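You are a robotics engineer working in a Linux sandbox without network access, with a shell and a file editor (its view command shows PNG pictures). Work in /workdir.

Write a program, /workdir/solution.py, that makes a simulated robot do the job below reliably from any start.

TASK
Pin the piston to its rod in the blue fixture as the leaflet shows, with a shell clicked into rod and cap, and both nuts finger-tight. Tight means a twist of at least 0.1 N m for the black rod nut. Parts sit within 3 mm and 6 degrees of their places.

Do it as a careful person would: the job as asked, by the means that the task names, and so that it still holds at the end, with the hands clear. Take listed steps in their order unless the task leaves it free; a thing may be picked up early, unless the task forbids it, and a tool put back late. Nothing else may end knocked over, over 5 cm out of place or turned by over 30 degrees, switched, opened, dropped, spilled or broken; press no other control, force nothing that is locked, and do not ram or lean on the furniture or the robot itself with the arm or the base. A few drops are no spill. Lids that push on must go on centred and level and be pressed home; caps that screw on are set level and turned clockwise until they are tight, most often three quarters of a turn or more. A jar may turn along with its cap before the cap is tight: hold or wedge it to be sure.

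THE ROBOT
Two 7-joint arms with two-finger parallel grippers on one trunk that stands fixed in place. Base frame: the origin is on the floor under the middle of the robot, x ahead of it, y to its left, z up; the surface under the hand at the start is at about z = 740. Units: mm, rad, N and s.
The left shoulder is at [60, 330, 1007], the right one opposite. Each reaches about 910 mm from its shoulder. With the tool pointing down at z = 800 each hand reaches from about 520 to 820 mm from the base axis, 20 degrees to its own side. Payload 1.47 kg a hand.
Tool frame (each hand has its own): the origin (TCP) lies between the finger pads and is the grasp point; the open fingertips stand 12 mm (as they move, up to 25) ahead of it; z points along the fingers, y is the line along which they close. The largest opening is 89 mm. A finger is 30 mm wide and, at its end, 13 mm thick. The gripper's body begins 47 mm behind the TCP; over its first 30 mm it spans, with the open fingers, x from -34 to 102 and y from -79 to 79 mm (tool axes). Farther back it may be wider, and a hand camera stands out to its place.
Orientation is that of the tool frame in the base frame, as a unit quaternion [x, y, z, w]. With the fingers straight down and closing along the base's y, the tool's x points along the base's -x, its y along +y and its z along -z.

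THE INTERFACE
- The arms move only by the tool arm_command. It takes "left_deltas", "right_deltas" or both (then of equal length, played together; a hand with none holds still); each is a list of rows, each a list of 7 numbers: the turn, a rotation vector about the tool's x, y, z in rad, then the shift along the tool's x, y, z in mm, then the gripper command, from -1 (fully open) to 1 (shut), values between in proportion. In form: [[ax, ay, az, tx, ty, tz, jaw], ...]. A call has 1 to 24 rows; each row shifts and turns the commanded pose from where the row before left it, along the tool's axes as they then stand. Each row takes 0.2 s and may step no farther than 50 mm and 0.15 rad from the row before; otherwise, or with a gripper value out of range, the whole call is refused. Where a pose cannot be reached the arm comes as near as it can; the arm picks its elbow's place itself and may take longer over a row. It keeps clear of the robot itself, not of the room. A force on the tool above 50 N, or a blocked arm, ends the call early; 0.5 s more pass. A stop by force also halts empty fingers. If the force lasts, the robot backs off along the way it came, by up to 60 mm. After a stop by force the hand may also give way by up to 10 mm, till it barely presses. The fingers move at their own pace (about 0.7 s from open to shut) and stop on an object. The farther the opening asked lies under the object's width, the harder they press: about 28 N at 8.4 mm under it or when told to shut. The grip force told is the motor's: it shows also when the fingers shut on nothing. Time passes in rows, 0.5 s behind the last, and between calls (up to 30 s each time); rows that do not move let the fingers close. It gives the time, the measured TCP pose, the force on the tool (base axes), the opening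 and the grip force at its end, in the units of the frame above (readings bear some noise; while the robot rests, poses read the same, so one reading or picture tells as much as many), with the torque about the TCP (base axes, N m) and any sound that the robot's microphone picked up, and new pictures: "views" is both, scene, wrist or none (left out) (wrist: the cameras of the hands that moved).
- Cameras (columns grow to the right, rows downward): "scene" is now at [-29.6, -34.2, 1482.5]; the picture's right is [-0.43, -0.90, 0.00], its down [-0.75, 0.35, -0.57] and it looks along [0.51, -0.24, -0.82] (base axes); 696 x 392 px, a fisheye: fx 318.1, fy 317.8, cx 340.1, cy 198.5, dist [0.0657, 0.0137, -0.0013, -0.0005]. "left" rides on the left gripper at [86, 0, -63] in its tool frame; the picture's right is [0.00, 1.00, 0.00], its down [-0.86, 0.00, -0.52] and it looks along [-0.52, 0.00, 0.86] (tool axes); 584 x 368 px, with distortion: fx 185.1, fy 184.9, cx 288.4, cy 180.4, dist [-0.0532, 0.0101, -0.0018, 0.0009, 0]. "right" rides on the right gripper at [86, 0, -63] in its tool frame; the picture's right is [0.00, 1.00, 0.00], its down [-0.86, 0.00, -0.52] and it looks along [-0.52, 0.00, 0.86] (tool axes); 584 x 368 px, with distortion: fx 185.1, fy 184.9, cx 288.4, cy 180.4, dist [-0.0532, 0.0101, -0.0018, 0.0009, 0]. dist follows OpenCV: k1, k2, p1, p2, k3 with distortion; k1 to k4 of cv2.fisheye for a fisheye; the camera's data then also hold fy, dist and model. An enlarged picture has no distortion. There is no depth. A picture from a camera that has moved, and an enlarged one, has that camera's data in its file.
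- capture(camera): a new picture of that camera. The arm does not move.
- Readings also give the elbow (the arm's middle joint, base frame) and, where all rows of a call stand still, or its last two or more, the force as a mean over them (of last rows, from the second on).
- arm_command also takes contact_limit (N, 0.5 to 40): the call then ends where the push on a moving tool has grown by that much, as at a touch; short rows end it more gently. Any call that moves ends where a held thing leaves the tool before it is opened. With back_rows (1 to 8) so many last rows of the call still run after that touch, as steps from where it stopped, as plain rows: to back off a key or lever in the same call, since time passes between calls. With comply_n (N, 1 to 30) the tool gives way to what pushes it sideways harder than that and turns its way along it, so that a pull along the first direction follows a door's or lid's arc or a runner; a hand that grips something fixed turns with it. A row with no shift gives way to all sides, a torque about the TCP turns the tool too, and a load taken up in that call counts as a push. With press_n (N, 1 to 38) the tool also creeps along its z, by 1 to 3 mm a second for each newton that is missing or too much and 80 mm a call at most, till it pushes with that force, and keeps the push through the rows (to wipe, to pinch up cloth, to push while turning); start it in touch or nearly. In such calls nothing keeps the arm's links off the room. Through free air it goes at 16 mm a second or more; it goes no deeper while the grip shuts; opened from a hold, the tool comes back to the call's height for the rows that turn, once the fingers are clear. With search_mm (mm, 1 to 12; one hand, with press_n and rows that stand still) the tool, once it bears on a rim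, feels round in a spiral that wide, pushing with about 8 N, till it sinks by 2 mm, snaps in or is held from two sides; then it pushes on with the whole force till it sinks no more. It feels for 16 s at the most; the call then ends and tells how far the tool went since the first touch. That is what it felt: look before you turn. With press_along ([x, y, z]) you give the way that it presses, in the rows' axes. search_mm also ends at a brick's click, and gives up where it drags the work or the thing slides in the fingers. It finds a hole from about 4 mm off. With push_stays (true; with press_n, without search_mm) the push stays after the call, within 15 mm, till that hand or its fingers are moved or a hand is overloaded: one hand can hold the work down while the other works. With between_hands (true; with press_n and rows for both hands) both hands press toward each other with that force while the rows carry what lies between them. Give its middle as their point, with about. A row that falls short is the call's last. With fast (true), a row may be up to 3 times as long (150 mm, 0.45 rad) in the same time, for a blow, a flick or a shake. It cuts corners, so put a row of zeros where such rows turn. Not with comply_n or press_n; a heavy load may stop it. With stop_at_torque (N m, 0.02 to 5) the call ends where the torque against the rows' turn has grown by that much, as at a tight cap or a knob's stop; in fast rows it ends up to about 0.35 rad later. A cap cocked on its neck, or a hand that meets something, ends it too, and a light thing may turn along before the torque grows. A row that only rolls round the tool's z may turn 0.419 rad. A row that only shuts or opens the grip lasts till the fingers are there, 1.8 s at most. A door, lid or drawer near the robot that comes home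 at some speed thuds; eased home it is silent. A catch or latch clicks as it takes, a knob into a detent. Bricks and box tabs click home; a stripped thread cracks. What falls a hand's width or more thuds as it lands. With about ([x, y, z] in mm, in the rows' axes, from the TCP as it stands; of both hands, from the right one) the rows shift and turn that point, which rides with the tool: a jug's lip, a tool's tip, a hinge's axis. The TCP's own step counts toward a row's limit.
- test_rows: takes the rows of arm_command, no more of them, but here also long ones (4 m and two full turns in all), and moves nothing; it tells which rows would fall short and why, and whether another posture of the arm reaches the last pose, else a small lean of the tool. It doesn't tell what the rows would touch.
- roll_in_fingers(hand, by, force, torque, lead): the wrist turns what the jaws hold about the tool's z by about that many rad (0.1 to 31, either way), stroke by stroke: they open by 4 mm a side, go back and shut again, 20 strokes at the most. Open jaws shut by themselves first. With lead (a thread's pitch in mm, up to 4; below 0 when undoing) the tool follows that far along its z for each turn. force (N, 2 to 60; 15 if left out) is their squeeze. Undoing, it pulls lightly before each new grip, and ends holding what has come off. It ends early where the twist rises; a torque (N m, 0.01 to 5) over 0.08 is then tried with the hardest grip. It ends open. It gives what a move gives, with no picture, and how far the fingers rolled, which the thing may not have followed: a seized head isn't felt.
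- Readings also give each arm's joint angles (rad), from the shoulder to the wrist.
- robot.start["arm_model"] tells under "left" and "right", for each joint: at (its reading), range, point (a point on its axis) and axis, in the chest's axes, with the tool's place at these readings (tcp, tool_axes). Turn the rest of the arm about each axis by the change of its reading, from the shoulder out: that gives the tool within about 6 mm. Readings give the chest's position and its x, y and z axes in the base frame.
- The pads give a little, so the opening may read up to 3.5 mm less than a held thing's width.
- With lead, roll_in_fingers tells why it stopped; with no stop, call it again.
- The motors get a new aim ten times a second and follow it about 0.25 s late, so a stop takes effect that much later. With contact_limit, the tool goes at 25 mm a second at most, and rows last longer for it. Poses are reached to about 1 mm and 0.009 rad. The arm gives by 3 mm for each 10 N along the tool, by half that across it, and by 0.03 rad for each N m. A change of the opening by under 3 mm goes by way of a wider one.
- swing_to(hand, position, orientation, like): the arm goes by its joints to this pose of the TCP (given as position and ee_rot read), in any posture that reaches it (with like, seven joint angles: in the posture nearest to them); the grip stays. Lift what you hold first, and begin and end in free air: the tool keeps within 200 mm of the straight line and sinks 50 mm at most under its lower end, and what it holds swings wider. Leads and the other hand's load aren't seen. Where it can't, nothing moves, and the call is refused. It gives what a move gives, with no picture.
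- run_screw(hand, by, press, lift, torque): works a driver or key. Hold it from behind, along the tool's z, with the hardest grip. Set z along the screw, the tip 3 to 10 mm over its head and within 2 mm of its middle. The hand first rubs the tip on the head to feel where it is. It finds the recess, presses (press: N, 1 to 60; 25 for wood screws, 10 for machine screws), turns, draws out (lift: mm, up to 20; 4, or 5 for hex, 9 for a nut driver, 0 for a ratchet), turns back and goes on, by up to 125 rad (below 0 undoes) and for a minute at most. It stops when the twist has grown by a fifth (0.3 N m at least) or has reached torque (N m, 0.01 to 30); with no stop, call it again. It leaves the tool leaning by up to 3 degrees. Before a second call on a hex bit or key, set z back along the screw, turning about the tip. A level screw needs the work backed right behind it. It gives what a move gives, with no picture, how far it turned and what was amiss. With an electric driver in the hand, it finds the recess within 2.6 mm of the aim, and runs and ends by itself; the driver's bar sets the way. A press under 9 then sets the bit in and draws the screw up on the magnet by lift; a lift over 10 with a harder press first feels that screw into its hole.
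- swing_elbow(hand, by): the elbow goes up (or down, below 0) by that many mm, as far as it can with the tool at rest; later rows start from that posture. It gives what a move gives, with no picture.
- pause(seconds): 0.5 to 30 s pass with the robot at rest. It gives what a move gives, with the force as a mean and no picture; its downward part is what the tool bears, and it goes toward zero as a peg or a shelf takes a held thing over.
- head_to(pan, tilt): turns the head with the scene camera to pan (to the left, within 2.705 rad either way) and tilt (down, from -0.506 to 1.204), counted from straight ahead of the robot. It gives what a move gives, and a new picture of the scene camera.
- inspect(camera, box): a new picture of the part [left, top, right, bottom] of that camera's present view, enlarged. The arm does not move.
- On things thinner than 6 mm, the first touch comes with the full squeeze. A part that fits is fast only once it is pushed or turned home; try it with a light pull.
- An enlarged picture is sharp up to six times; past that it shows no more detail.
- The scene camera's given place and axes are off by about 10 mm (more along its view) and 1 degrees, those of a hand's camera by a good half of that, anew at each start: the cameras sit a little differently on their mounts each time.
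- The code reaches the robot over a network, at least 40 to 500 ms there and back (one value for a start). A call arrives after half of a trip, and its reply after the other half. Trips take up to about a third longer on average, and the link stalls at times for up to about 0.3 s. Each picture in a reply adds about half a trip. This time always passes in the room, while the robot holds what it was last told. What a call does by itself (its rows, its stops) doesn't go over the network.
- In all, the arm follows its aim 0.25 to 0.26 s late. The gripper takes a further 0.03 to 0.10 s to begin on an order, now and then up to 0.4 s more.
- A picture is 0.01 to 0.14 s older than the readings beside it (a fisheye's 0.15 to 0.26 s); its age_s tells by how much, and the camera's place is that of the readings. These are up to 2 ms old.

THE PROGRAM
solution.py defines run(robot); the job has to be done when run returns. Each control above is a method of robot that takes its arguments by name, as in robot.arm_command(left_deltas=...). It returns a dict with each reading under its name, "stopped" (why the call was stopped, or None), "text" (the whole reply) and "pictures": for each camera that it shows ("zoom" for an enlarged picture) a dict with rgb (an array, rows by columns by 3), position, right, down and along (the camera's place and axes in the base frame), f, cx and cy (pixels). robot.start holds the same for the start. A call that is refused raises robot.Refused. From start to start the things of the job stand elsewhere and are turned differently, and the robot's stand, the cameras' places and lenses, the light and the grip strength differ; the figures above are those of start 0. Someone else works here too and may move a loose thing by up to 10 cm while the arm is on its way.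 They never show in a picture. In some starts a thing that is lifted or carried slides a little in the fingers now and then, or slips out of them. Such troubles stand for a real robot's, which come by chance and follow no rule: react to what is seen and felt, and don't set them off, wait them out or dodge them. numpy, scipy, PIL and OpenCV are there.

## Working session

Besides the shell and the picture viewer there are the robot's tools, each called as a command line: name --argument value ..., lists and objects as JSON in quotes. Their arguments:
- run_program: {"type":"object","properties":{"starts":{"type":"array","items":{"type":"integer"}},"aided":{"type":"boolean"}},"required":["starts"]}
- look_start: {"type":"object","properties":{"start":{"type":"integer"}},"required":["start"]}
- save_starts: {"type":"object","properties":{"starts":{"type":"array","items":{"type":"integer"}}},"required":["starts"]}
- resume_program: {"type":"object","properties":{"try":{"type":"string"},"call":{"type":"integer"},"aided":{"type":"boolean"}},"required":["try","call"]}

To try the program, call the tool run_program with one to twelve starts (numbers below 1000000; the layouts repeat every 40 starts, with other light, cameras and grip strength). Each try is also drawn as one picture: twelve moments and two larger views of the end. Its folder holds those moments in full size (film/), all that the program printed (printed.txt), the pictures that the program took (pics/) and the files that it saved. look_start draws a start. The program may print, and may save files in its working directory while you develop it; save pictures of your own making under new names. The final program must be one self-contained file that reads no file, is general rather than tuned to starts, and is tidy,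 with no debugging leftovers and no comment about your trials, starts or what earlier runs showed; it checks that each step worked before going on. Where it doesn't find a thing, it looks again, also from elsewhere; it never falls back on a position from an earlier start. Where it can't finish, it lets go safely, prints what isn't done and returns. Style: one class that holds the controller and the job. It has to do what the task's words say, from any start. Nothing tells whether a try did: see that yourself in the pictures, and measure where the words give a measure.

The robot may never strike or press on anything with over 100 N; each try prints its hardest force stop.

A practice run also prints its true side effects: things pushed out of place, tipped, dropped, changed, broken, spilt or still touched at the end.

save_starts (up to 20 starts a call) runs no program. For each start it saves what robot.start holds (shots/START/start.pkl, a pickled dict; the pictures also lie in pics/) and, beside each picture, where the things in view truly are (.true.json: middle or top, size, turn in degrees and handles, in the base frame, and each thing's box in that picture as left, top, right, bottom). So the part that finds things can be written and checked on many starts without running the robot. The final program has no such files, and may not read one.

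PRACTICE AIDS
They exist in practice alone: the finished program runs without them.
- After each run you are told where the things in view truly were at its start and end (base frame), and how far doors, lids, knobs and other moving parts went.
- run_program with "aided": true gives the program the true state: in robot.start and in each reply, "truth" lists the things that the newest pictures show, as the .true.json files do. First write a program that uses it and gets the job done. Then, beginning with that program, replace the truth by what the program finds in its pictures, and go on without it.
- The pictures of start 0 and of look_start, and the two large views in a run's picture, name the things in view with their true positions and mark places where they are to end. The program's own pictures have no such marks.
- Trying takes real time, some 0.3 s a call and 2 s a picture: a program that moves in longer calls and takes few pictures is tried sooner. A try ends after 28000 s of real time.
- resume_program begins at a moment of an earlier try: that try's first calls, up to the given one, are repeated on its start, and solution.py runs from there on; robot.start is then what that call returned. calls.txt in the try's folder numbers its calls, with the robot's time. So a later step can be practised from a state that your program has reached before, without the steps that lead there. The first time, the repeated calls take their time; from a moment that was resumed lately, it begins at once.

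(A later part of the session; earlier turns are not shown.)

```bash
cd /workdir && cat src/g_steps.py src/h_whole.py src/z_run.py
```

```text
    # ------------------------------------------------------------ the leaflet's steps

    def part(self, name, seated=False):
        for part in self.parts:
            if part.name == name and part.seated == seated and part.pose is not None:
                return part
        raise RuntimeError(f'the {name} is not to be seen')

    def fetch(self, part, path, grips=None, host=None):
        """Clears a path of loose things and brings the part to its start."""
        paths = np.array([path])
        for other in self.loose():
            boxes = gather([(other.kind.boxes, other.pose)])
            if other not in (part, host) and clearance(densify(paths, 15), part.kind.boxes, boxes).min() < 8:
                self.clear_away(other)
        self.bring(part, paths, grips)
        self.check_grip()
        self.carry(paths)
        self.check_grip()

    def insert(self, pose, along, mouth, enough):
        """Slides the held part along a direction to within enough of a pose.

        Where it meets the rim at the mouth, so far before that pose, it is tried again a little aside.
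        """
        def left():
            return (pose - self.load())[:3, 3] @ along

        for aside in ((0, 0), (1.4, 0), (-1.4, 0), (0, 1.4), (0, -1.4), (1.6, 1.6), (1.6, -1.6), (-1.6, 1.6), (-1.6, -1.6)):
            target = frame(aside[0] * np.cross(along, pose[:3, Y]) + aside[1] * pose[:3, Y]) @ pose
            self.glide(self.aim(frame(-(mouth + 4) * along) @ target))
            if self.feel(self.aim(target), 5) and enough < left() < mouth - 4:
                self.feel(self.aim(target), 12)
            if left() < enough:
                return
            self.move(frame((left() - mouth - 4) * along) @ self.aimed, step=5)
            self.check_load()
            self.check_grip()
        raise RuntimeError(f'the {self.held.name} does not go in')

    def confirm(self, place, spread, angles=(0,)):
        """Gives the pose of the part that was set in a place; if it is not there, it counts as loose again."""
        part = self.begun[place]
        seen = self.measure(part, spread, angles=angles)
        if seen.share < 0.7:
            part.pose, part.seated = None, False
            del self.begun[place]
            raise RuntimeError(f'the {part.name} is not where it was set')
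        return seen.pose

    def make_room(self):
        """Moves aside the parts that could hardly be got at once the rod stands in the fixture."""
        piston, rod, loose = self.part('piston'), self.part('rod'), self.loose()
        self.parts += [Record(kind=part.kind, pose=self.bench @ seat) for part, seat in
                       ((piston, PISTON_SEAT), (rod, ROD_SEAT))]
        costs = [self.options(part, lowering(part.pose[None]), part.kind.grips, True, loose).cost for part in loose]
        del self.parts[-2:]
        for part, cost in zip(loose, costs):
            if part.name in ('cap', 'shell', 'nut') and (cost < 11).sum() < 3:
                self.clear_away(part)
                self.survey()

    def seat_piston(self):
        piston, seat = self.part('piston'), self.bench @ PISTON_SEAT
        self.fetch(piston, [seat @ shift(-75, 0, 42), seat @ shift(-62, 0, 2), seat @ shift(-1, 0, 1.5)])
        way_out = self.way_out
        self.move(self.aim(seat @ shift(-62, 0, 2)), step=15)
        self.glide(self.aim(seat @ shift(-35, 0, 1.8)))
        for _ in range(3):
            self.feel(self.aim(seat @ shift(-5, 0, 1.8)), 12, step=4)
            self.feel(shift(z=-5) @ self.aimed, 3, step=1)
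            self.feel(shift(x=12) @ self.aimed, 8, step=1)
            if offset(self.load(), seat)[0] > 4:
                break
            self.release()
            self.back_off()
            self.locate(piston, (2, 2, 0.5, 0.3, 0.3, 3))
            distance, angle = offset(piston.pose, seat)
            if distance < 1.5 and angle < 2:
                piston.seated = True
                return
            self.grasp(piston, self.grip)
            self.way_out = way_out
            self.feel(self.aim(seat @ shift(-10, 0, 1.8)), 12, step=2)
        raise RuntimeError('the piston does not come to its stop')

    def seat_rod(self):
        rod, seat = self.part('rod'), self.bench @ ROD_SEAT
        self.fetch(rod, [seat @ shift(-50, 0, 52), seat @ shift(0, 0, 45), seat])
        self.move(self.aim(seat @ shift(0, 0, 45)), step=15)
        x, y, _ = apply(inv(seat), self.part('piston', True).pose[:3, 3])
        for aside in (0, 1.3, -1.3, 2.6, -2.6):
            lean = turn(Y, -np.degrees((x + aside) / ROD_LENGTH))
            self.glide(self.aim(seat @ shift(0, y / 2, 32) @ lean))
            if not self.feel(self.aim(seat @ shift(0, y / 2, 14) @ lean), 4):
                break
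        self.feel(self.aim(seat @ shift(0, y / 2, -4) @ lean), 6)
        if offset(self.load(), seat)[0] > 3:
            self.check_load()
        if offset(self.load(), seat)[0] > 5:
            raise RuntimeError('the rod does not go down between the bosses')
        self.release()
        self.back_off()
        rod.pose = seat
        self.locate(rod, (1, 1.5, 0.5, 0.5, 0.7, 1), within=3)
        rod.seated = True

    def seat_pin(self):
        pin, seat = self.part('pin'), self.part('piston', True).pose @ inv(PISTON_SEAT) @ PIN_SEAT
        seat = frame(seat[:3, 3], self.bench[:3, :3])
        self.fetch(pin, [seat @ shift(-87, 0, 20), seat @ shift(-72), seat @ shift(-25)], 'end')
        self.move(self.aim(seat @ shift(-72)), step=15)
        self.insert(seat @ shift(-24), seat[:3, X], mouth=34, enough=5)
        self.release()
        self.back_off()
        self.locate(pin, (3, 1, 1, 1, 1, 1))
        pin.seated = True

    def push_pin(self):
        pin, seat = self.part('pin', True), self.part('piston', True).pose @ inv(PISTON_SEAT) @ PIN_SEAT
        push = self.approach(pin, [pin.pose @ shift(-12), seat @ shift(-6.5)], pin_pushes())
        self.glide(self.way_out[0])
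        self.way_out.append(self.way_out[0] @ shift(z=-STANDOFF))
        self.feel(seat @ shift(6.5) @ push, 15)
        pushed = self.tool() @ inv(push)
        self.back_off()
        if apply(inv(seat), pushed[:3, 3])[X] < -4.5:
            raise RuntimeError('the pin does not go home')
        pin.pose = seat

    def set_shell(self, host, spread):
        shell = self.part('shell')
        self.fetch(shell, [host.pose @ shift(z=70), host.pose @ shift(z=6.5)], 'edges', host)
        self.locate(host, spread)
        self.glide(self.aim(host.pose @ shift(z=15)))
        self.snapped = False
        self.feel(self.aim(host.pose), 3, step=1)
        if offset(self.load(), host.pose)[0] > 12:
            raise RuntimeError(f'the shell does not go into the {host.name}')
        self.release()
        self.back_off()
        shell.seated, self.begun[host.name] = True, shell

    def click_shell(self, host, spread):
        """Sets a shell into the hollow of the rod or the cap and presses it home with the shut fingertips."""
        if host.name not in self.begun:
            self.set_shell(host, spread)
        shell = self.begun[host.name]
        shell.pose = host.pose @ shift(z=1)
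        press = self.approach(shell, lowering(host.pose[None])[0], shell_presses())
        self.confirm(host.name, (1, 1, 1, 5, 1, 1))
        for force in (5, 8, 14, 20, 8, 30):
            self.glide(host.pose @ shift(z=8) @ press)
            self.feel(host.pose @ shift(z=-5 - force / 3) @ press, force)
            self.move(*self.way_out, step=15)
            self.locate(host, spread)
            if self.snapped:
                shell.pose = host.pose
                return shell
        raise RuntimeError(f'the shell has not clicked into the {host.name}')

    def line_rod(self):
        self.click_shell(self.part('rod', True), HUNG)

    def line_cap(self):
        cap = self.part('cap')
        if cap.name not in self.begun:
            shell = self.part('shell')
            edges = [grip for grip in shell.kind.grips if grip.name == 'edges']
            if cap.pose[Z, Z] < 0.9 or self.options(shell, lowering(shift(z=6.5) @ cap.pose[None]), edges).cost.min() > 12:
                self.clear_away(cap)
                self.survey()
        self.parts.remove(self.click_shell(cap, ON_TABLE))
        cap.kind = cap_kind(lined=True)

    def seat_cap(self):
        cap, rod = self.part('cap'), self.part('rod', True)
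        self.fetch(cap, [shift(z=60) @ rod.pose @ OVERTURNED, rod.pose @ OVERTURNED])
        self.locate(rod, HUNG)
        seat = rod.pose @ OVERTURNED
        self.insert(shift(z=-4) @ seat, -rod.pose[:3, Z], mouth=STUD_LENGTH + 4, enough=6.5)
        self.release()
        self.back_off()
        cap.pose = seat
        self.locate(cap, (1, 1, 1, 1, 1, 1), within=3)
        cap.seated = True

    def nut_seat(self, stud):
        return self.part('rod', True).pose @ shift(0, STUD_SPREAD if stud == 'left' else -STUD_SPREAD, CAP_HEIGHT)

    def set_nut(self, stud):
        """Slips a nut over the stud's tip, down to where the thread begins."""
        nut = self.part('nut')
        self.fetch(nut, [self.nut_seat(stud) @ shift(z=LIFT), self.nut_seat(stud)], 'flats')
        self.locate(self.part('rod', True), HUNG)
        start = self.nut_seat(stud) @ shift(z=THREAD)
        self.glide(self.aim(start @ shift(z=10)))
        self.feel(self.aim(start @ shift(z=-4)), 2, step=1)
        if (self.load() - start)[Z, 3] > 2:
            self.press((0, 0, -1), 4, 0.6, search_mm=4)
            if 'it sank' not in self.reply['text']:
                raise RuntimeError(f'the nut does not go onto the {stud} stud')
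        self.release()
        self.back_off()
        nut.pose, nut.seated, self.begun[stud] = start, True, nut

    def nut_height(self, stud):
        """How high the nut on this stud is seen above the cap."""
        return (self.confirm(stud, (0.7, 0.7, 2, 0.3, 0.3, 20), (0, 20, 40)) - self.nut_seat(stud))[Z, 3]

    def screw_nut(self, stud):
        """Runs a nut down its stud until the twist at the wrist shows that it is tight."""
        if stud not in self.begun:
            self.set_nut(stud)
        nut, seat = self.begun[stud], self.nut_seat(stud)
        grip = self.approach(nut, lowering(nut.pose[None])[0], [grip for grip in nut.kind.grips if grip.name == 'flats'])
        height = self.nut_height(stud)
        if abs(height - (nut.pose - seat)[Z, 3]) < 2.5:
            height = (nut.pose - seat)[Z, 3]
        self.glide(seat @ shift(z=height + 12) @ grip)
        for _ in range(6):
            if self.feel(seat @ shift(z=height) @ grip, 5):
                raise RuntimeError(f'the fingers met something on their way to the {stud} nut')
            self.act('roll_in_fingers', hand='right', by=min(18, (height + 1) * 2 * np.pi / PITCH), lead=PITCH,
                     torque=TIGHT)
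            height = max(0.0, height - self.reply['fingers rolled'] * PITCH / (2 * np.pi))
            nut.pose, report = seat @ shift(z=height), self.reply['text']
            if 'stopped' in report:
                break
        self.set_gap(24)
        self.back_off()
        if self.nut_height(stud) > 2.5 or 'rose to the torque' not in report:
            raise RuntimeError(f'the {stud} nut is not tight')
        nut.pose = seat

    # ------------------------------------------------------------ the whole job

    def get_ready(self):
        self.find_bench()
        self.park_left_arm()
        self.calibrate()

    def attempt(self, step):
        """Tries a step until it works, freeing the hand and looking round again after each mishap."""
        for _ in range(TRIES):
            try:
                if step != self.get_ready:
                    self.recover()
                    self.survey()
                step()
                return True
            except (RuntimeError, self.robot.Refused) as trouble:
                print(f'Trouble: {trouble}.')
                self.distrust_grip()
        return False

    def stand_clear(self):
        """Lets go of what is still held and lifts the hand well away from the work."""
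        for _ in range(3):
            try:
                self.recover()
                self.overlook(*LOOKOUTS[0])
                return
            except (RuntimeError, self.robot.Refused) as trouble:
                print(f'Trouble: {trouble}.')
        self.held = None
        self.set_gap(WIDEST)

    def work(self):
        steps = {'finding the fixture': self.get_ready, 'making room': self.make_room,
                 'seating the piston': self.seat_piston,
                 'hanging the rod': self.seat_rod, 'setting the pin in': self.seat_pin,
                 'pushing the pin home': self.push_pin, "clicking in the rod's shell": self.line_rod,
                 "clicking in the cap's shell": self.line_cap, 'fitting the cap': self.seat_cap,
                 'tightening the left nut': lambda: self.screw_nut('left'),
                 'tightening the right nut': lambda: self.screw_nut('right'),
                 'checking the left nut': lambda: self.screw_nut('left')}
        left = list(steps)
        while left and self.attempt(steps[left[0]]):
            left.pop(0)
        if self.bench is not None:
            self.stand_clear()
        print(f"Not done: {', '.join(left)}." if left else 'The job is done.')


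def run(robot):
    PistonJob(robot).work()
```

```bash
cd /workdir && cat src/b_models.py
```

```text
# ---------------------------------------------------------------- the hand

CAMERA = shift(86, 0, -63) @ turn(Y, -31.231) @ turn(Z, 90)
WIDEST = 89.0


def fingertip(gap):
    """How far the fingertips stand ahead of the TCP at this opening."""
    return np.sqrt(54.7 ** 2 - (gap / 2 - 9.2) ** 2) - 30.1


@lru_cache(maxsize=None)
def hand_boxes(gap):
    y, tip = gap / 2, fingertip(gap)
    return blocks([
        *block_pair(-15.3, 15.3, y, y + 7.1, tip - 42, tip),
        *block_pair(-8, 8, y + 6, y + 14, tip - 42, tip - 7),
        *block_pair(-15, 15, y + 3, y + 19, tip - 47, tip - 37, margin=1),
        *block_pair(-15, 15, y + 3, y + 28, tip - 64, tip - 47, margin=2),
        *block_pair(-8, 8, 52, 79, -85, -38, margin=3),
        block(-22, 22, -54, 54, -75, -45, margin=3), block(-30, 30, -54, 54, -110, -75, margin=3),
        block(-36, 36, -54, 54, -150, -110, margin=3),
        block(-57, -30, -16, 16, -122, -80, margin=4),
        block(-14, 14, -16, 16, -28, 2, frame((83.5, 0, -70)) @ turn(Y, -38), margin=5),
        block(-6, 6, -6, 6, -70, 0, frame((88, 0, -88)) @ turn(Y, 54), margin=4)])


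@lru_cache(maxsize=64)
def finger_shapes(gap):
    """The finger plates, to be seen, and all of the hand that can hide things from its camera."""
    y, tip = gap / 2, fingertip(gap)

    def plate(half, back, short, corner, y0, y1):
        end = tip - short
        return prism([(-half, tip - back), (half, tip - back), (half, end - corner), (half - corner, end),
                      (corner - half, end), (-half, end - corner)], Y, y + y0, y + y1)

    plates = mirrored([plate(15.7, 39.4, 0, 2.2, 2.15, 7.15), plate(14.63, 38.3, 1.1, 1.9, 0.16, 2.15),
                       plate(7.5, 39.4, 7.2, 4, 7.15, 14.1)], Y)
    links = mirrored([cuboid(-16, 16, y + 1, y + 30, tip - 66, tip - 35), cuboid(-9, 9, 50, 80, -85, -37)], Y)
    links.append(cuboid(-24, 24, -56, 56, -80, -43))
    around = mirrored([cuboid(-16.1, 16.1, y - 0.2, y + 7.7, tip - 42, tip + 0.4),
                       cuboid(-8.5, 8.5, y + 6, y + 14.6, tip - 42, tip - 6.7)], Y)
    return Record(plates=mesh(plates), links=mesh(links), whole=mesh(around + links))


# ---------------------------------------------------------------- the bench, in the fixture's frame
# Its origin lies on the table under the assembled rod; x runs along the pin, toward the upright.

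TABLE = 739.3
MAT = (-285, 110, -204, 235)
HOLDER = shift(-140, -100.5)
PISTON_SEAT, PIN_SEAT, ROD_SEAT = shift(0.8, 0, 3.6), shift(1.5, 0, 31.4), shift(z=153.3)
ROD_LENGTH, STUD_SPREAD, STUD_LENGTH, CAP_HEIGHT = 122.0, 32.0, 40.9, 26.5
PITCH, THREAD = 1.25, 8.4   # a nut slips onto its stud until it is so far above the cap

FIXTURE = Record(
    shape=mesh([
        *mirrored([cuboid(-16.7, 39.7, 24.2, 37.6, 126.25, 135.45),
                   *mirrored([prism([(10.5, 135.45), (17.15, 135.45), (17.15, 143.5), (13.35, 143.5), (10.5, 139.45)],
                                    Y, 25, 38.1)], X),
                   prism([(-35.9, 42), (-16.2, 36.55), (30, 36.55), (30, 46.2), (-35.9, 46.2)], Z, 3.2, 13)], Y),
        cuboid(-41.2, 72, -58.2, 58.2, 0, 3.2), prism([(-60.15, 0), (-41.2, 0), (-41.2, 3.2)], Y, -40.3, 40.3),
        cuboid(39.7, 55.2, -37.6, 37.6, 3.2, 135.45), cuboid(29.75, 39.7, -11.7, 11.7, 23.1, 42.6),
        cuboid(39.6, 39.7, -30.2, 30.2, 79.4, 100.05)]),
    boxes=blocks([block(-60.5, 72.5, -58.5, 58.5, 0, 3.3), block(39.7, 55.5, -38, 38, 0, 135.5),
                  block(29.5, 40, -12, 12, 23, 45), *block_pair(-17, 40, 24, 38, 126, 135.5),
                  *block_pair(-17.3, 17.3, 24, 38, 135, 143.5), *block_pair(-36.5, 30, 36.5, 46.5, 0, 12.8)]))

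PIN_HOLDER = Record(
    shape=mesh([cuboid(-12, 12, -26, 26, 0, 5), cuboid(-12, 12, -9.5, 9.5, 5, 24.7)]),
    boxes=blocks([block(-12, 12, -26, 26, 0, 8), block(-12, 12, -10.5, 10.5, 0, 24.7)]))

SURROUNDINGS = blocks([
    block(-297, 400, -400, 900, -100, 0),                                  # table
    block(-900, 600, -400, -227, -100, 900),                               # side wall
    block(121, 400, -400, 900, 0, 85),                                     # ledge
    block(0, 100, -400, 900, -20, 500, shift(128, 0, 85) @ turn(Y, 35)),   # leaflets
    block(41, 125, 278, 900, 0, 118), block(-52, 6, 337, 900, 0, 50),      # next station
    block(-48, -16, 318, 340, 0, 8), block(-292, -78, 277, 900, 0, 16)])


# ---------------------------------------------------------------- the parts
# In each part's frame x runs along its bore (the nut's runs along z) and z points up as it stands in the fixture;
# cap and shell are drawn hollow side up.

def grips(closing, width, centre, tilts, depths, cost=0.0, name=''):
    """Grips that close along an axis on a centre, tilted about that axis, with the tips so deep past the centre."""
    found = []
    for tilt in tilts:
        for rank, depth in enumerate(depths):
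            for side in (0, 180):
                pose = (frame(centre) @ closing @ hand_axes(0, tilt) @ turn(Z, side)
                        @ shift(z=depth - fingertip(width)))
                found.append(Record(pose=pose, width=width, opening=min(WIDEST, width + 11.0),
                                    cost=cost + 0.4 * rank, name=name))
    return found


def corner_grips(closing, width, point, tilts, cost, ahead=8):
    """Tilted grips for things that lie low: the lower corners of the fingertips come down beside the point."""
    found = []
    for tilt in tilts:
        along = ahead * np.cos(np.radians(tilt)) * np.sign(tilt), 0, 15 * abs(np.sin(np.radians(tilt)))
        found += grips(closing, width, point + apply(closing, along), (tilt,), (0,), cost)
    return found


def turned_back(rest, offered):
    """Grips that were laid out for a part resting another way up, in the part's own frame."""
    return [Record(**{**vars(grip), 'pose': inv(rest) @ grip.pose}) for grip in offered]


def resting(shape, rotation, height=0):
    """The pose in which the shape, turned this way, has its lowest point at that height."""
    return shift(z=height - apply(rotation, shape.points)[:, Z].min()) @ rotation


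def part_kind(pieces, boxes, rests, offered, symmetry=(0, 180), colour='steel', spots=4):
    """A kind of part, with those of the offered grips for which the hand stays clear of the part itself."""
    boxes = blocks(boxes)
    fitting = [grip for grip in offered
               if clearance(grip.pose @ np.array([shift(z=-back) for back in (0, 20, 40)]),
                            hand_boxes(grip.opening), boxes).min() > 1]
    shape = mesh(pieces)
    low, high = shape.points.min(0), shape.points.max(0)
    return Record(shape=shape, boxes=boxes, grips=fitting, symmetry=np.array([turn(Z, a) for a in symmetry]),
                  rests=[resting(shape, rest) for rest in rests],
                  middle=(low + high) / 2, size=norm(high - low), colour=colour, spots=spots)


def headings(kind, rest, step):
    """The turns about the vertical that give a part, resting this way, all of its different poses."""
    span = 360 / len(kind.symmetry) if abs(rest[Z, Z]) > 0.9 else 360
    return np.linspace(0, span, int(np.ceil(span / step)), endpoint=False)


def settled(kind, pose, level):
    """The pose set exactly flat on a level surface, if the part rests on that."""
    up = pose[Z, :3].round()
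    if norm(up - pose[Z, :3]) > 0.15 or abs(apply(pose, kind.shape.points)[:, Z].min() - level) > 4:
        return pose
    return resting(kind.shape, pose @ twist(np.r_[0, 0, 0, np.cross(up, pose[Z, :3])]), level)


ALONG_X, ALONG_Y = turn(Z, 90), np.eye(4)
UPRIGHT, ON_FACE, OVERTURNED, ON_SIDE = np.eye(4), turn(Y, 90), turn(Y, 180), turn(X, 103)
ALL_ROUND = range(-180, 180, 10)
SHELL = tube(19.7, 21.62, -8.45, 8.45, X, arc=(181, 359), count=20)


def piston_kind():
    crown = lathe([(0.1, 0), (36, 0), (36, 15.65), (28.85, 15.65), (28.85, 11.15), (0.1, 11.15)], Z, count=36)
    skirts = mirrored([tube(32.2, 36, 15.65, 49.4, Z, arc=(48.2, 131.8), count=10)], Y)
    bosses = mirrored([tube(9.45, 14.5, 10.8, 28.9, X, (0, 27.6)),
                       *mirrored([cuboid(19.6, 23.25, 11, 26, 11.15, 43.5)], Y)], X)
    boxes = [block(-36, 36, -9.7, 9.7, 0, 16, turn(Z, a)) for a in range(0, 180, 30)]
    boxes += [block(-24, 24, -36, 36, 16, 49.5), block(-30.5, 30.5, -14.5, 14.5, 16, 42.5)]
    offered = grips(ALONG_Y, 72, (0, 0, 34), ALL_ROUND, (13, 9), name='skirts')
    for angle in (-30, -15, 15, 30):
        offered += grips(turn(Z, angle), 72, (0, 0, 34), range(-45, 46, 15), (18, 12), cost=1.5)
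    for angle in range(45, 136, 15):
        offered += grips(turn(Z, angle), 72, (0, 0, 10), (-30, -15, 0, 15, 30), (3, -2), cost=2.5)
    for grip in offered:
        grip.opening = 87.0
    return part_kind([crown, *skirts, *bosses], boxes, [UPRIGHT], offered)


def rod_kind():
    def arc(radius, angle):
        return radius * np.cos(angle), -radius * np.sin(angle)

    corner = np.arcsin(17.6 / 29)
    pairs = [((22, 0), (39.7, 0)), (arc(22, corner / 3), (39.7, -17.6)), (arc(22, corner * 2 / 3), (31, -17.6))]
    pairs += [(arc(22, a), arc(29, a)) for a in np.linspace(corner, np.pi / 2, 6)]
    pairs += [((-a[0], a[1]), (-b[0], b[1])) for a, b in pairs[-2::-1]]
    stud = post([(3.6, 0), (3.6, STUD_LENGTH - 1), (2.8, STUD_LENGTH)], (0, STUD_SPREAD), 12)
    pieces = [band(pairs, 9.65), tube(9.6, 13.55, -9.4, 9.4, X, (0, -122), count=20), *mirrored([stud], Y),
              prism([(-13.2, -23), (13.2, -23), (8.2, -116), (-8.2, -116)], X, -6.1, 6.1)]
    boxes = [*block_pair(-10, 10, 22, 40, -18, 0), block(-10, 10, -22, 22, -29, -21),
             block(-6.7, 6.7, -12.7, 12.7, -109, -29), block(-9.5, 9.5, -13.5, 13.5, -135.5, -108.5),
             *block_pair(-4, 4, 28, 36, 0, STUD_LENGTH)]
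    offered = grips(ALONG_Y, 80, (0, 0, -9), [s * t for t in range(40, 145, 5) for s in (1, -1)], (8, 4, 1),
                    name='ends')
    offered += grips(ALONG_Y, 23, (0, 0, -52), [s * t for t in range(30, 160, 10) for s in (1, -1)], (8, 4, 0),
                     cost=0.5)
    return part_kind(pieces, boxes, [ON_FACE], offered)


def cap_kind(lined=False):
    bore = [(22 * np.cos(a), -22 * np.sin(a)) for a in np.linspace(0, np.pi, 17)]
    pairs = [((y, z), (y, -28.15 if abs(y) < 21.9 else -CAP_HEIGHT)) for y, z in [(39.4, 0), *bore, (-39.4, 0)]]
    holes = [post([(4.4, z - 0.05), (4.4, z + 0.05)], (0, STUD_SPREAD)) for z in (0, -CAP_HEIGHT)]
    boxes = [*block_pair(-10, 10, 22, 40, -CAP_HEIGHT, 0), block(-10, 10, -22, 22, -29, -21)]
    offered = grips(ALONG_Y, 80, (0, 0, -11), range(-70, 71, 10), (9, 4, 0))
    offered += grips(ALONG_Y, 80, (0, 0, -18), range(80, 281, 10), (9, 4, 0))
    offered += grips(ALONG_X, 20, (0, 0, -20), (-20, 0, 20), (7, 2), cost=0.5)
    offered += corner_grips(ALONG_X, 20, (0, 28, -23), range(-60, 61, 10), 2)
    offered += grips(ALONG_X, 20, (0, 0, -20), (160, 180, 200), (10, 5))
    return part_kind([band(pairs, 10), *mirrored(holes, Y), *[SHELL] * lined], boxes, [UPRIGHT, ON_FACE, OVERTURNED],
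                     offered, colour='both' if lined else 'steel', spots=6)


def shell_kind():
    offered = grips(ALONG_X, 17, (0, 0, -20.4), (0,), (0,), name='edges')
    offered += corner_grips(ALONG_X, 17, (0, 0, -20.4), (15, 30, 45), 1)
    offered += grips(ALONG_Y, 43, (0, 0, -3), range(-45, 46, 15), (7, 3), cost=2.5)
    offered += turned_back(ON_FACE, corner_grips(ALONG_Y, 43, (0, 0, -5), range(-70, 71, 10), 2.5, ahead=12))
    offered += grips(ALONG_X, 17, (0, 0, -20.4), range(120, 241, 10), (4,), cost=2.5)
    return part_kind([SHELL], [block(-8.5, 8.5, -21.7, 21.7, -21.7, 0)], [UPRIGHT, ON_FACE, OVERTURNED], offered,
                     colour='copper')


def pin_kind():
    body = lathe([(5.8, -28.2), (7.8, -28.2), (9, -27), (9, 27), (7.8, 28.2), (5.8, 28.2)], X)
    offered = grips(ALONG_Y, 18, (0, 0, 0), (-30, 0, 30), (7, 2, -1), cost=1)
    for tilt in range(10, 65, 5):
        for x, cost in ((-29, 0), (-32, 0.7), (-35, 1.4)):
            offered += grips(ALONG_Y, 18, (x, 0, 0), (tilt,), (9, 5, 2), cost, name='end')
    return part_kind([body], [block(-28, 28, -9, 9, -9, 9)], [UPRIGHT], offered)


def pin_pushes():
    """Ways of pushing the pin's near end with a corner of the shut fingertips."""
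    return [Record(pose=shift(-28, 0, -1) @ hand_axes(0, tilt) @ shift(-14.3, 0, 0.7 - fingertip(0)) @ turn(Z, side),
                   width=0.0, opening=0.0, cost=abs(tilt - 40) / 20) for tilt in range(20, 65, 5) for side in (0, 180)]


def shell_presses():
    """Ways of pressing the shut fingertips into the shell's hollow."""
    return [Record(pose=shift(z=-13.3) @ hand_axes(azimuth, 0) @ shift(z=-fingertip(0)), width=0.0, opening=0.0,
                   cost=0.0) for azimuth in (90, -90)]


def nut_kind():
    pieces = [post([(8.4, 0), (8.4, 2.1)], count=20), post([(7.42, 2.1), (7.42, 10.55)], count=6),
              post([(4.4, 10.5), (4.4, 10.6)]), post([(4.4, -0.05), (4.4, 0.05)])]
    offered = []
    for angle in range(-24, 25, 8):
        offered += grips(turn(Z, angle), 13, (0, 0, 4.5), (0,), (0,), cost=abs(angle) / 10, name='flats')
        offered += corner_grips(turn(Z, angle), 13, (0, 0, 2.5), range(15, 61, 9), 1 + abs(angle) / 10)
    for rest, point in ((ON_SIDE, (0, -1, -5.5)), (OVERTURNED, (0, 0, -8))):
        offered += turned_back(rest, corner_grips(ALONG_X, 16.8, point, range(-45, 46, 15), 2.5, ahead=11))
    return part_kind(pieces, [block(-8.5, 8.5, -8.5, 8.5, 0, 2.2), block(-7.5, 7.5, -7, 7, 0, 10.5)],
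                     [UPRIGHT, OVERTURNED, ON_SIDE], offered, symmetry=range(0, 360, 60), spots=12)
```

```bash
cd /workdir && cat src/a_geometry.py; cat dev/harness.py dev/t_all.py dev/sum.sh dev/seg.sh
```

```text
"""Pins the piston to its rod in the blue fixture, clicks in both shells, fits the cap and tightens the nuts.

The right arm does the work. Its camera is calibrated on the fixture and on its own fingers, parts are located by
fitting the edges of their models to enlarged pictures, and every grip and way is checked against a box model of
the bench. Poses are 4 x 4 matrices; lengths are in mm.
"""
from functools import lru_cache
from types import SimpleNamespace as Record

import cv2
import numpy as np
from numpy.linalg import inv, norm
from scipy.spatial.transform import Rotation

X, Y, Z = 0, 1, 2


# ---------------------------------------------------------------- poses

def frame(position=(0, 0, 0), axes=np.eye(3)):
    pose = np.eye(4)
    pose[:3, :3], pose[:3, 3] = axes, position
    return pose


def squared(position, axes):
    """The pose with these x, y and z axes, made exactly square."""
    return frame(position, Rotation.from_matrix(np.transpose(axes)).as_matrix())


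def shift(x=0, y=0, z=0):
    return frame((x, y, z))


def twist(step):
    return frame(step[:3], Rotation.from_rotvec(step[3:]).as_matrix())


def untwist(pose):
    return np.r_[pose[:3, 3], Rotation.from_matrix(pose[:3, :3]).as_rotvec()]


def compound(step, pose):
    """The pose shifted, and turned about its own origin, by a step that is given in the outer axes."""
    return frame(pose[:3, 3] + step[:3], twist(step)[:3, :3] @ pose[:3, :3])


def turn(axis, degrees):
    return twist(np.eye(6)[3 + axis] * np.radians(degrees))


def apply(pose, points):
    return np.asarray(points, float) @ pose[:3, :3].T + pose[:3, 3]


def offset(a, b):
    """Distance in mm and angle in degrees between two poses."""
    step = untwist(inv(a) @ b)
    return norm(step[:3]), np.degrees(norm(step[3:]))


def hand_axes(azimuth, tilt):
    """Tool pointing down with its camera toward the azimuth, then tilted to point that way."""
    return turn(Z, azimuth) @ turn(Y, -tilt) @ turn(X, 180)


def densify(ways, step, angle=0.12):
    """Fills ways (count x corners x 4 x 4) with poses no farther apart than step and angle."""
    poses = [ways[:, 0]]
    for a, b in zip(ways.swapaxes(0, 1)[:-1], ways.swapaxes(0, 1)[1:]):
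        slide = b[:, :3, 3] - a[:, :3, 3]
        spin = Rotation.from_matrix(a[:, :3, :3].swapaxes(1, 2) @ b[:, :3, :3]).as_rotvec()
        count = int(max(norm(slide, axis=1).max() / step, norm(spin, axis=1).max() / angle)) + 1
        for share in np.arange(1, count + 1) / count:
            pose = a.copy()
            pose[:, :3, :3] = a[:, :3, :3] @ Rotation.from_rotvec(share * spin).as_matrix()
            pose[:, :3, 3] += share * slide
            poses.append(pose)
    return np.stack(poses, 1)


# ---------------------------------------------------------------- boxes, for keeping clear of things

def block(x0, x1, y0, y1, z0, z1, pose=np.eye(4), margin=0):
    low, high = np.array([x0, y0, z0], float), np.array([x1, y1, z1], float)
    return pose @ frame((low + high) / 2), abs(high - low) / 2 + margin


def block_pair(x0, x1, y0, y1, z0, z1, margin=0):
    return [block(x0, x1, side * y0, side * y1, z0, z1, margin=margin) for side in (1, -1)]


def blocks(items):
    return Record(pose=np.array([pose for pose, _ in items]), half=np.array([half for _, half in items]))


def gather(placed):
    """One set of boxes from (boxes, pose) pairs."""
    return Record(pose=np.concatenate([pose @ boxes.pose for boxes, pose in placed]),
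                  half=np.concatenate([boxes.half for boxes, _ in placed]))


def point_distance(points, boxes):
    """Distance of every point (... x 3) from every box (last axis of the result)."""
    axes = boxes.pose[:, :3, :3]
    local = points @ axes.transpose(1, 0, 2).reshape(3, -1) - (boxes.pose[:, None, :3, 3] @ axes).ravel()
    beyond = np.maximum(abs(local) - boxes.half.ravel(), 0).reshape(*points.shape[:-1], -1, 3)
    return np.sqrt(np.einsum('...i,...i', beyond, beyond))


def separation(pose_a, half_a, pose_b, half_b):
    """Widest gap between paired boxes along any separating axis; negative where they overlap."""
    axes_a = pose_a[:, :3, :3].swapaxes(1, 2)
    rotation = axes_a @ pose_b[:, :3, :3]
    centre = (axes_a @ (pose_b[:, :3, 3] - pose_a[:, :3, 3])[..., None])
    own, other = np.broadcast_to(np.eye(3), rotation.shape), rotation.swapaxes(1, 2)
    axes = np.concatenate([own, other, np.cross(own[:, :, None], other[:, None]).reshape(-1, 9, 3)], 1)
    length = norm(axes, axis=2)
    gaps = (abs(axes @ centre) - abs(axes) @ half_a[..., None] - abs(axes @ rotation) @ half_b[..., None])[..., 0]
    return np.where(length > 1e-3, gaps / np.maximum(length, 1e-3), -np.inf).max(1)


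def clearance(poses, moving, fixed, far=20.0):
    """Least gap (up to far) between the moving boxes, put at each of the poses, and the fixed ones."""
    flat = poses.reshape(-1, 4, 4)
    least = np.full(len(flat), float(far))
    for first in range(0, len(flat), 500):
        placed = flat[first:first + 500, None] @ moving.pose
        reach = norm(moving.half, axis=1)[:, None] + far
        which, a, b = np.nonzero(point_distance(placed[..., :3, 3], fixed) < reach)
        gaps = separation(placed[which, a], moving.half[a], fixed.pose[b], fixed.half[b])
        np.minimum.at(least, first + which, gaps)
    return least.reshape(poses.shape[:-2])


# ---------------------------------------------------------------- meshes, for finding things in pictures

def loft(rings, closed=False):
    """Skin over equally long rings of points; open ends get lids."""
    rings = np.asarray(rings, float)
    count, size = rings.shape[:2]
    faces = []
    for i in range(count if closed else count - 1):
        for j in range(size):
            a, b = i * size + j, i * size + (j + 1) % size
            c, d = (i + 1) % count * size + (j + 1) % size, (i + 1) % count * size + j
            faces += [(a, b, c), (a, c, d)]
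    if not closed:
        last = (count - 1) * size
        for j in range(1, size - 1):
            faces += [(0, j + 1, j), (last, last + j, last + j + 1)]
    points, faces = rings.reshape(-1, 3), np.array(faces)
    return points, faces if np.linalg.det(points[faces]).sum() > 0 else faces[:, ::-1]


def prism(outline, axis, low, high):
    return loft([np.insert(np.array(outline, float), axis, level, axis=1) for level in (low, high)])


def cuboid(x0, x1, y0, y1, z0, z1):
    return prism([(x0, y0), (x1, y0), (x1, y1), (x0, y1)], Z, z0, z1)


def lathe(profile, axis, centre=(0, 0), arc=None, count=24):
    """A closed (radius, height) profile turned about an axis."""
    radius, height = np.array(profile, float).T
    angles = np.linspace(*np.radians(arc), count + 1) if arc else np.arange(count) * 2 * np.pi / count
    return loft([np.insert(np.outer(radius, (np.cos(a), np.sin(a))) + centre, axis, height, axis=1)
                 for a in angles], closed=not arc)


def tube(inner, outer, low, high, axis, centre=(0, 0), arc=None, count=24):
    return lathe([(inner, low), (outer, low), (outer, high), (inner, high)], axis, centre, arc, count)


def post(profile, centre=(0, 0), count=16):
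    """An upright solid with the given (radius, height) sections."""
    angles = np.arange(count) * 2 * np.pi / count
    circle = np.c_[np.cos(angles), np.sin(angles)]
    return loft([np.insert(radius * circle + centre, Z, height, axis=1) for radius, height in profile])


def band(pairs, half_width):
    """A solid between pairs of (y, z) points, reaching half_width to both sides along x."""
    return loft([[(-half_width, *a), (half_width, *a), (half_width, *b), (-half_width, *b)] for a, b in pairs])


def mirrored(pieces, axis):
    flip = np.where(np.arange(3) == axis, -1.0, 1.0)
    return pieces + [(points * flip, faces[:, ::-1]) for points, faces in pieces]


def mesh(pieces):
    """Joins pieces and lists their edges, each with the two faces that meet in it."""
    starts = np.cumsum([0] + [len(points) for points, _ in pieces])
    points = np.concatenate([points for points, _ in pieces])
    faces = np.concatenate([faces + start for (_, faces), start in zip(pieces, starts)])
    normals = np.cross(points[faces[:, 1]] - points[faces[:, 0]], points[faces[:, 2]] - points[faces[:, 0]])
    normals /= np.maximum(norm(normals, axis=1), 1e-9)[:, None]
    sides = np.concatenate([faces[:, [0, 1]], faces[:, [1, 2]], faces[:, [2, 0]]])
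    order = np.argsort(sides.min(1) * len(points) + sides.max(1), kind='stable')
    edges, meeting = sides[order][::2], (order % len(faces)).reshape(-1, 2)
    bend = (normals[meeting[:, 0]] * normals[meeting[:, 1]]).sum(1)
    keep = bend < 0.9999
    return Record(points=points, faces=faces, normals=normals, edges=edges[keep], meeting=meeting[keep],
                  sharp=bend[keep] < 0.8, level=(normals * points[faces[:, 0]]).sum(1))


def hidden(shape, eye, points):
    """Which of the points the shape hides from the eye."""
    corners = shape.points[shape.faces[shape.normals @ eye > shape.level + 1e-3]] - eye
    sides = np.cross(corners[:, [1, 2, 0]], corners[:, [2, 0, 1]])
    sides /= np.minimum((sides[:, 0] * corners[:, 0]).sum(1), -1e-6)[:, None, None]
    rays = (points - eye).T.astype(np.float32)
    a, b, c = (sides[:, i].astype(np.float32) @ rays for i in range(3))
    return ((np.minimum(np.minimum(a, b), c) > 0) & (a + b + c > 1 + 0.4 / norm(rays, axis=0))).any(0)


def outline(shape, pose, eye, step, screens=()):
    """Points and directions along the edges that the eye sees past the screens, which are (shape, pose) pairs."""
    local_eye = apply(inv(pose), eye)
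    first, second = (shape.normals @ local_eye > shape.level)[shape.meeting].T
    edges = shape.edges[(first != second) | (shape.sharp & first)]
    start = shape.points[edges[:, 0]]
    span = shape.points[edges[:, 1]] - start
    length = norm(span, axis=1)
    count = (length / step + np.arange(len(edges)) * 0.618 % 1).astype(int)
    which = np.repeat(np.arange(len(edges)), count)
    share = (np.arange(len(which)) - (np.cumsum(count) - count)[which] + 0.5) / count[which]
    points = apply(pose, start[which] + share[:, None] * span[which])
    directions = span[which] / length[which, None] @ pose[:3, :3].T
    for screen, place in [(shape, pose), *screens]:
        back = inv(place)
        seen = ~hidden(screen, apply(back, eye), apply(back, points))
        points, directions = points[seen], directions[seen]
    return points, directions


# ================================================================ DEV HARNESS
import pickle, time, base64, zlib, traceback
np.set_printoptions(precision=2, suppress=True, linewidth=200)
import builtins
TRACE = open('trace.txt', 'w')
def print(*a, **k):
    builtins.print(*a, file=TRACE, flush=True)
def tell(*a):
    print(*a); builtins.print(*a)
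def d6(T):
    w = untwist(T); return np.r_[w[:3], np.degrees(w[3:])]
TRUE_NAMES = {'piston':'piston','connecting rod':'rod','piston pin':'pin','rod cap':'cap','bearing shell':'shell','black rod nut':'nut'}
def desc(T):
    z=T[:3,2]; x=T[:3,0]; return f"t{np.degrees(np.arccos(np.clip(-z[2],-1,1))):.0f}a{np.degrees(np.arctan2(z[1],z[0])) if z[2]>-.999 else np.degrees(np.arctan2(x[1],x[0])):.0f}{'U' if x[2]>-.01 else 'D'}"
class Dev(PistonJob):
    ncall = 0
    log = []
    quiet = False
    def call(self, control, **a):
        t0 = time.process_time()
        try:
            r = super().call(control, **a)
        except self.robot.Refused as e:
            print('   REFUSED', control, e, {k: np.array(v).round(3).tolist() for k, v in a.items() if k in ('position', 'orientation', 'like')}, 'from', self.joints(), self.reading()[:3, 3]); raise
        self.ncall += 1
        if control == 'roll_in_fingers' and not hasattr(self, 'kk'): self.kk = 1; print(list(r), r['stopped'])
        if 'truth' in r: self.truth = r['truth']
        if control in ('inspect', 'capture'):
            pic = r['pictures']['zoom' if control == 'inspect' else a['camera']]
            self.log.append(dict(n=self.ncall, pic={k: v for k, v in pic.items() if k != 'rgb'}, gap=self.gap(), tag=getattr(self, 'tag', ''), truth=r.get('truth'),
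                                 correction=self.correction, bench=self.bench, reading=self.reading(), q=self.joints(),
                                 parts=[(p.name, p.pose, p.in_hand if p is self.held else None, p.seated) for p in self.parts]))
            print(f'  [{self.ncall}] {control} {getattr(self, "tag", "")}')
        else:
            rows = a.get('right_deltas') or a.get('left_deltas') or []
            o = {k: v for k, v in a.items() if 'deltas' not in k and k not in ('hand', 'position', 'orientation', 'like')}
            T = self.tool() if self.bench is None else inv(self.bench) @ self.tool()
            extra = ''
            if control == 'swing_to': extra = f"dq {abs(self.joints() - a.get('like', 0)).max():.2f} q {self.joints()}"
            txt = r.get('text', '')
            notes = [l for l in txt.split('\n') if l and not l.startswith(('time', 'left_', 'right_', 'chest', 'head', 'right joints allow', 'left joints allow'))]
            print(f"  [{self.ncall}] t{r['time']:.0f} {control[:5]} n{len(rows)} {o or ''} at {T[:3, 3]} F{np.array(r['right_force'])} M{np.array(r['right_torque'])} gap {r['right_finger_gap']} {extra} {' | '.join(notes).replace('the force on the tool changed by as much as was asked', 'TOUCH').replace('(right hand)', '')[:500]}")
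        return r
    def glide(self, target):
        super().glide(target); print('   glide err', d6(inv(frame(target[:3, 3])) @ self.tool() @ inv(target) @ frame(target[:3, 3])))
    def feel(self, target, limit, step=1.5):
        r = super().feel(target, limit, step)
        if self.held and (r or step < 4): print('>> felt', r, self.held.name, d6(inv(self.bench) @ self.load()))
        return r
    def measure(self, part, spread, *a, **k):
        self.tag = ('wide ' if a else 'hand ' if part is self.held else 'see ') + part.name
        pose = self.load() if part is self.held else part.pose
        r = super().measure(part, spread, *a, **k)
        ref = self.tool() if part is self.held else frame(pose[:3, 3], self.bench[:3, :3])
        self.log[-1]['fit'] = r.pose; self.log[-1]['part'] = [i for i, p in enumerate(self.parts) if p is part][0]
        print(f'>> {self.tag} share {r.share:.2f} n{r.count} change', d6(inv(ref) @ r.pose @ inv(pose) @ ref), 'at', d6(inv(self.bench) @ r.pose), self.true(part.name))
        return r
    def attempt(self, step):
        label = getattr(step, '__name__', '').strip('<>') + str(sum(p.seated for p in self.parts))
        self.label = label
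        if self.bench is not None: self.snapshot(label)
        r = super().attempt(step)
        if step == self.get_ready: print('correction', d6(self.correction), 'bench', d6(self.bench))
        if not r: tell('gave up', label)
        return r
    def distrust_grip(self):
        super().distrust_grip()
        if self.bench is not None: self.snapshot(f'trouble{self.ncall}')
    def true(self, name):
        return [(apply(inv(self.bench), t['centre']).round(1).tolist(), t['yaw'], t['tilt']) for t in getattr(self, 'truth', None) or [] if TRUE_NAMES.get(t['name']) == name]
    def survey(self):
        self.tag = 'over'; super().survey()
        print('>> survey', ' '.join(p.name + ' MISSING' if p.pose is None else f"{p.name}{apply(inv(self.bench) @ p.pose, p.kind.middle).round()}{'' if p.pose[2, 2] > .9 or p.name == 'rod' else '(TURNED)'}" for p in self.parts if not p.seated))
    def plan(self, part, *a, **k):
        t0 = time.process_time(); r = super().plan(part, *a, **k)
        print('>> plan', part.name, r and f"cost {r.cost:.1f} {r.grip.name} {desc(r.way[1])} -> {'LAY' + str(d6(inv(self.bench) @ r.laying[-1])) if r.laying is not None else desc(r.put[-2])}", f'{time.process_time() - t0:.1f}s')
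        return r
    def sight_fixture(self):
        self.tag = 'fix'; return super().sight_fixture()
    def sight_fingers(self):
        self.tag = 'fingers'; v, r = super().sight_fingers(); print('share', r.share, r.count, d6(inv(v.tool) @ r.pose)); return v, r
    def snapshot(self, label):
        state = dict(correction=self.correction, bias=self.biases, bench=self.bench, jaw=self.jaw, ncall=self.ncall, arm=vars(self.arm),
                     lens={k: v for k, v in self.lens.items() if k != 'rgb'}, parts=[(p.name, p.pose, p.seated, p.kind.colour) for p in self.parts],
                     held=self.held and ([i for i, p in enumerate(self.parts) if p is self.held][0], self.held.in_hand, vars(self.grip)), way_out=self.way_out,
                     begun={k: [i for i, p in enumerate(self.parts) if p is v] for k, v in self.begun.items()})
        pickle.dump(state, open(f'state_{label}.pkl', 'wb')); print('== snapshot', label, 'call', self.ncall)
    def dump(self):
        pickle.dump(self.log, open('log.pkl', 'wb'))
def restore(robot, path):
    st = pickle.load(open('/workdir/runs/' + path + '.pkl', 'rb'))
    s0 = pickle.load(open('/workdir/shots/0/start.pkl', 'rb'))
    now = dict(robot.start)
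    class R:
        Refused = robot.Refused
        start = {**s0, **{k: v for k, v in now.items() if k != 'pictures'}}
        def __getattr__(self, k): return getattr(robot, k)
    j = Dev(R()); j.arm = Record(**st['arm']); j.lens = dict(st['lens'], rgb=s0['pictures']['right']['rgb'])
    j.correction, j.biases, j.bench, j.jaw, j.ncall = st['correction'], st['bias'], st['bench'], st['jaw'], st['ncall']
    kinds = {p.name: p.kind for p in j.parts}
    j.parts = [Record(**{**vars(j.parts[0]), 'number': i, 'name': n, 'pose': T, 'seated': s, 'kind': cap_kind(True) if c == 'both' else kinds[n]}) for i, (n, T, s, c) in enumerate(st['parts'])]
    j.aimed = j.tool(); j.surveyed = True; j.way_out = st.get('way_out', [])
    j.begun = {k: j.parts[v[0]] for k, v in st.get('begun', {}).items() if v}
    if st.get('held'):
        i, T, g = st['held']; j.held = j.parts[i]; j.held.in_hand = T; j.grip = Record(**g)
    return j
TRIES = 5
def run(robot):
    j = Dev(robot); t0 = time.time()
    try: j.work()
    except Exception as e:
        print(traceback.format_exc()); tell(repr(e))
    j.dump(); print('wall', time.time() - t0, 'cpu', time.process_time())
#!/bin/bash
# usage: sum.sh RUNNUMBER : troubles by step
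for d in $(ls -d runs/$1_start* | sort -t t -k3 -n); do echo -n "${d#*start}: "; grep -E "Trouble|== snapshot|Not done|is done|Error|thud|pop|crack" $d/trace.txt | sed -E 's/^ *\[([0-9]+)\].*heard: ([a-z, ]*).*/{\1 \2}/; s/== snapshot trouble([0-9]+).*/@\1/; s/== snapshot (seat_|line_)?([a-z_]*)([0-9]+) .*/|\2/; s/Trouble: (the )?//; s/Not done.*/NOT DONE/' | tr '\n' ' ' | sed 's/|lambda/|nut/g; s/|make_room//'; echo; done
#!/bin/bash
# usage: seg.sh RUN FROM TO : all trace lines between two call numbers
sed 's/  */ /g; s/; the commanded pose[^|]*//; s/\[ /[/g; s/ \]/]/g; s/, .press_along.: \[[^]]*\]//; s/.contact_limit.: /lim /; s/stopped in row/row/' runs/$1/trace.txt | awk -v a=$2 -v b=$3 '{ if (match($0,/^ ?\[[0-9]+\]/)) { n=substr($0,RSTART,RLENGTH); gsub(/[^0-9]/,"",n); cur=n+0 } if (cur>=a && cur<=b && $0 !~ /inspect/) print }' | cut -c1-${W:-200}
```

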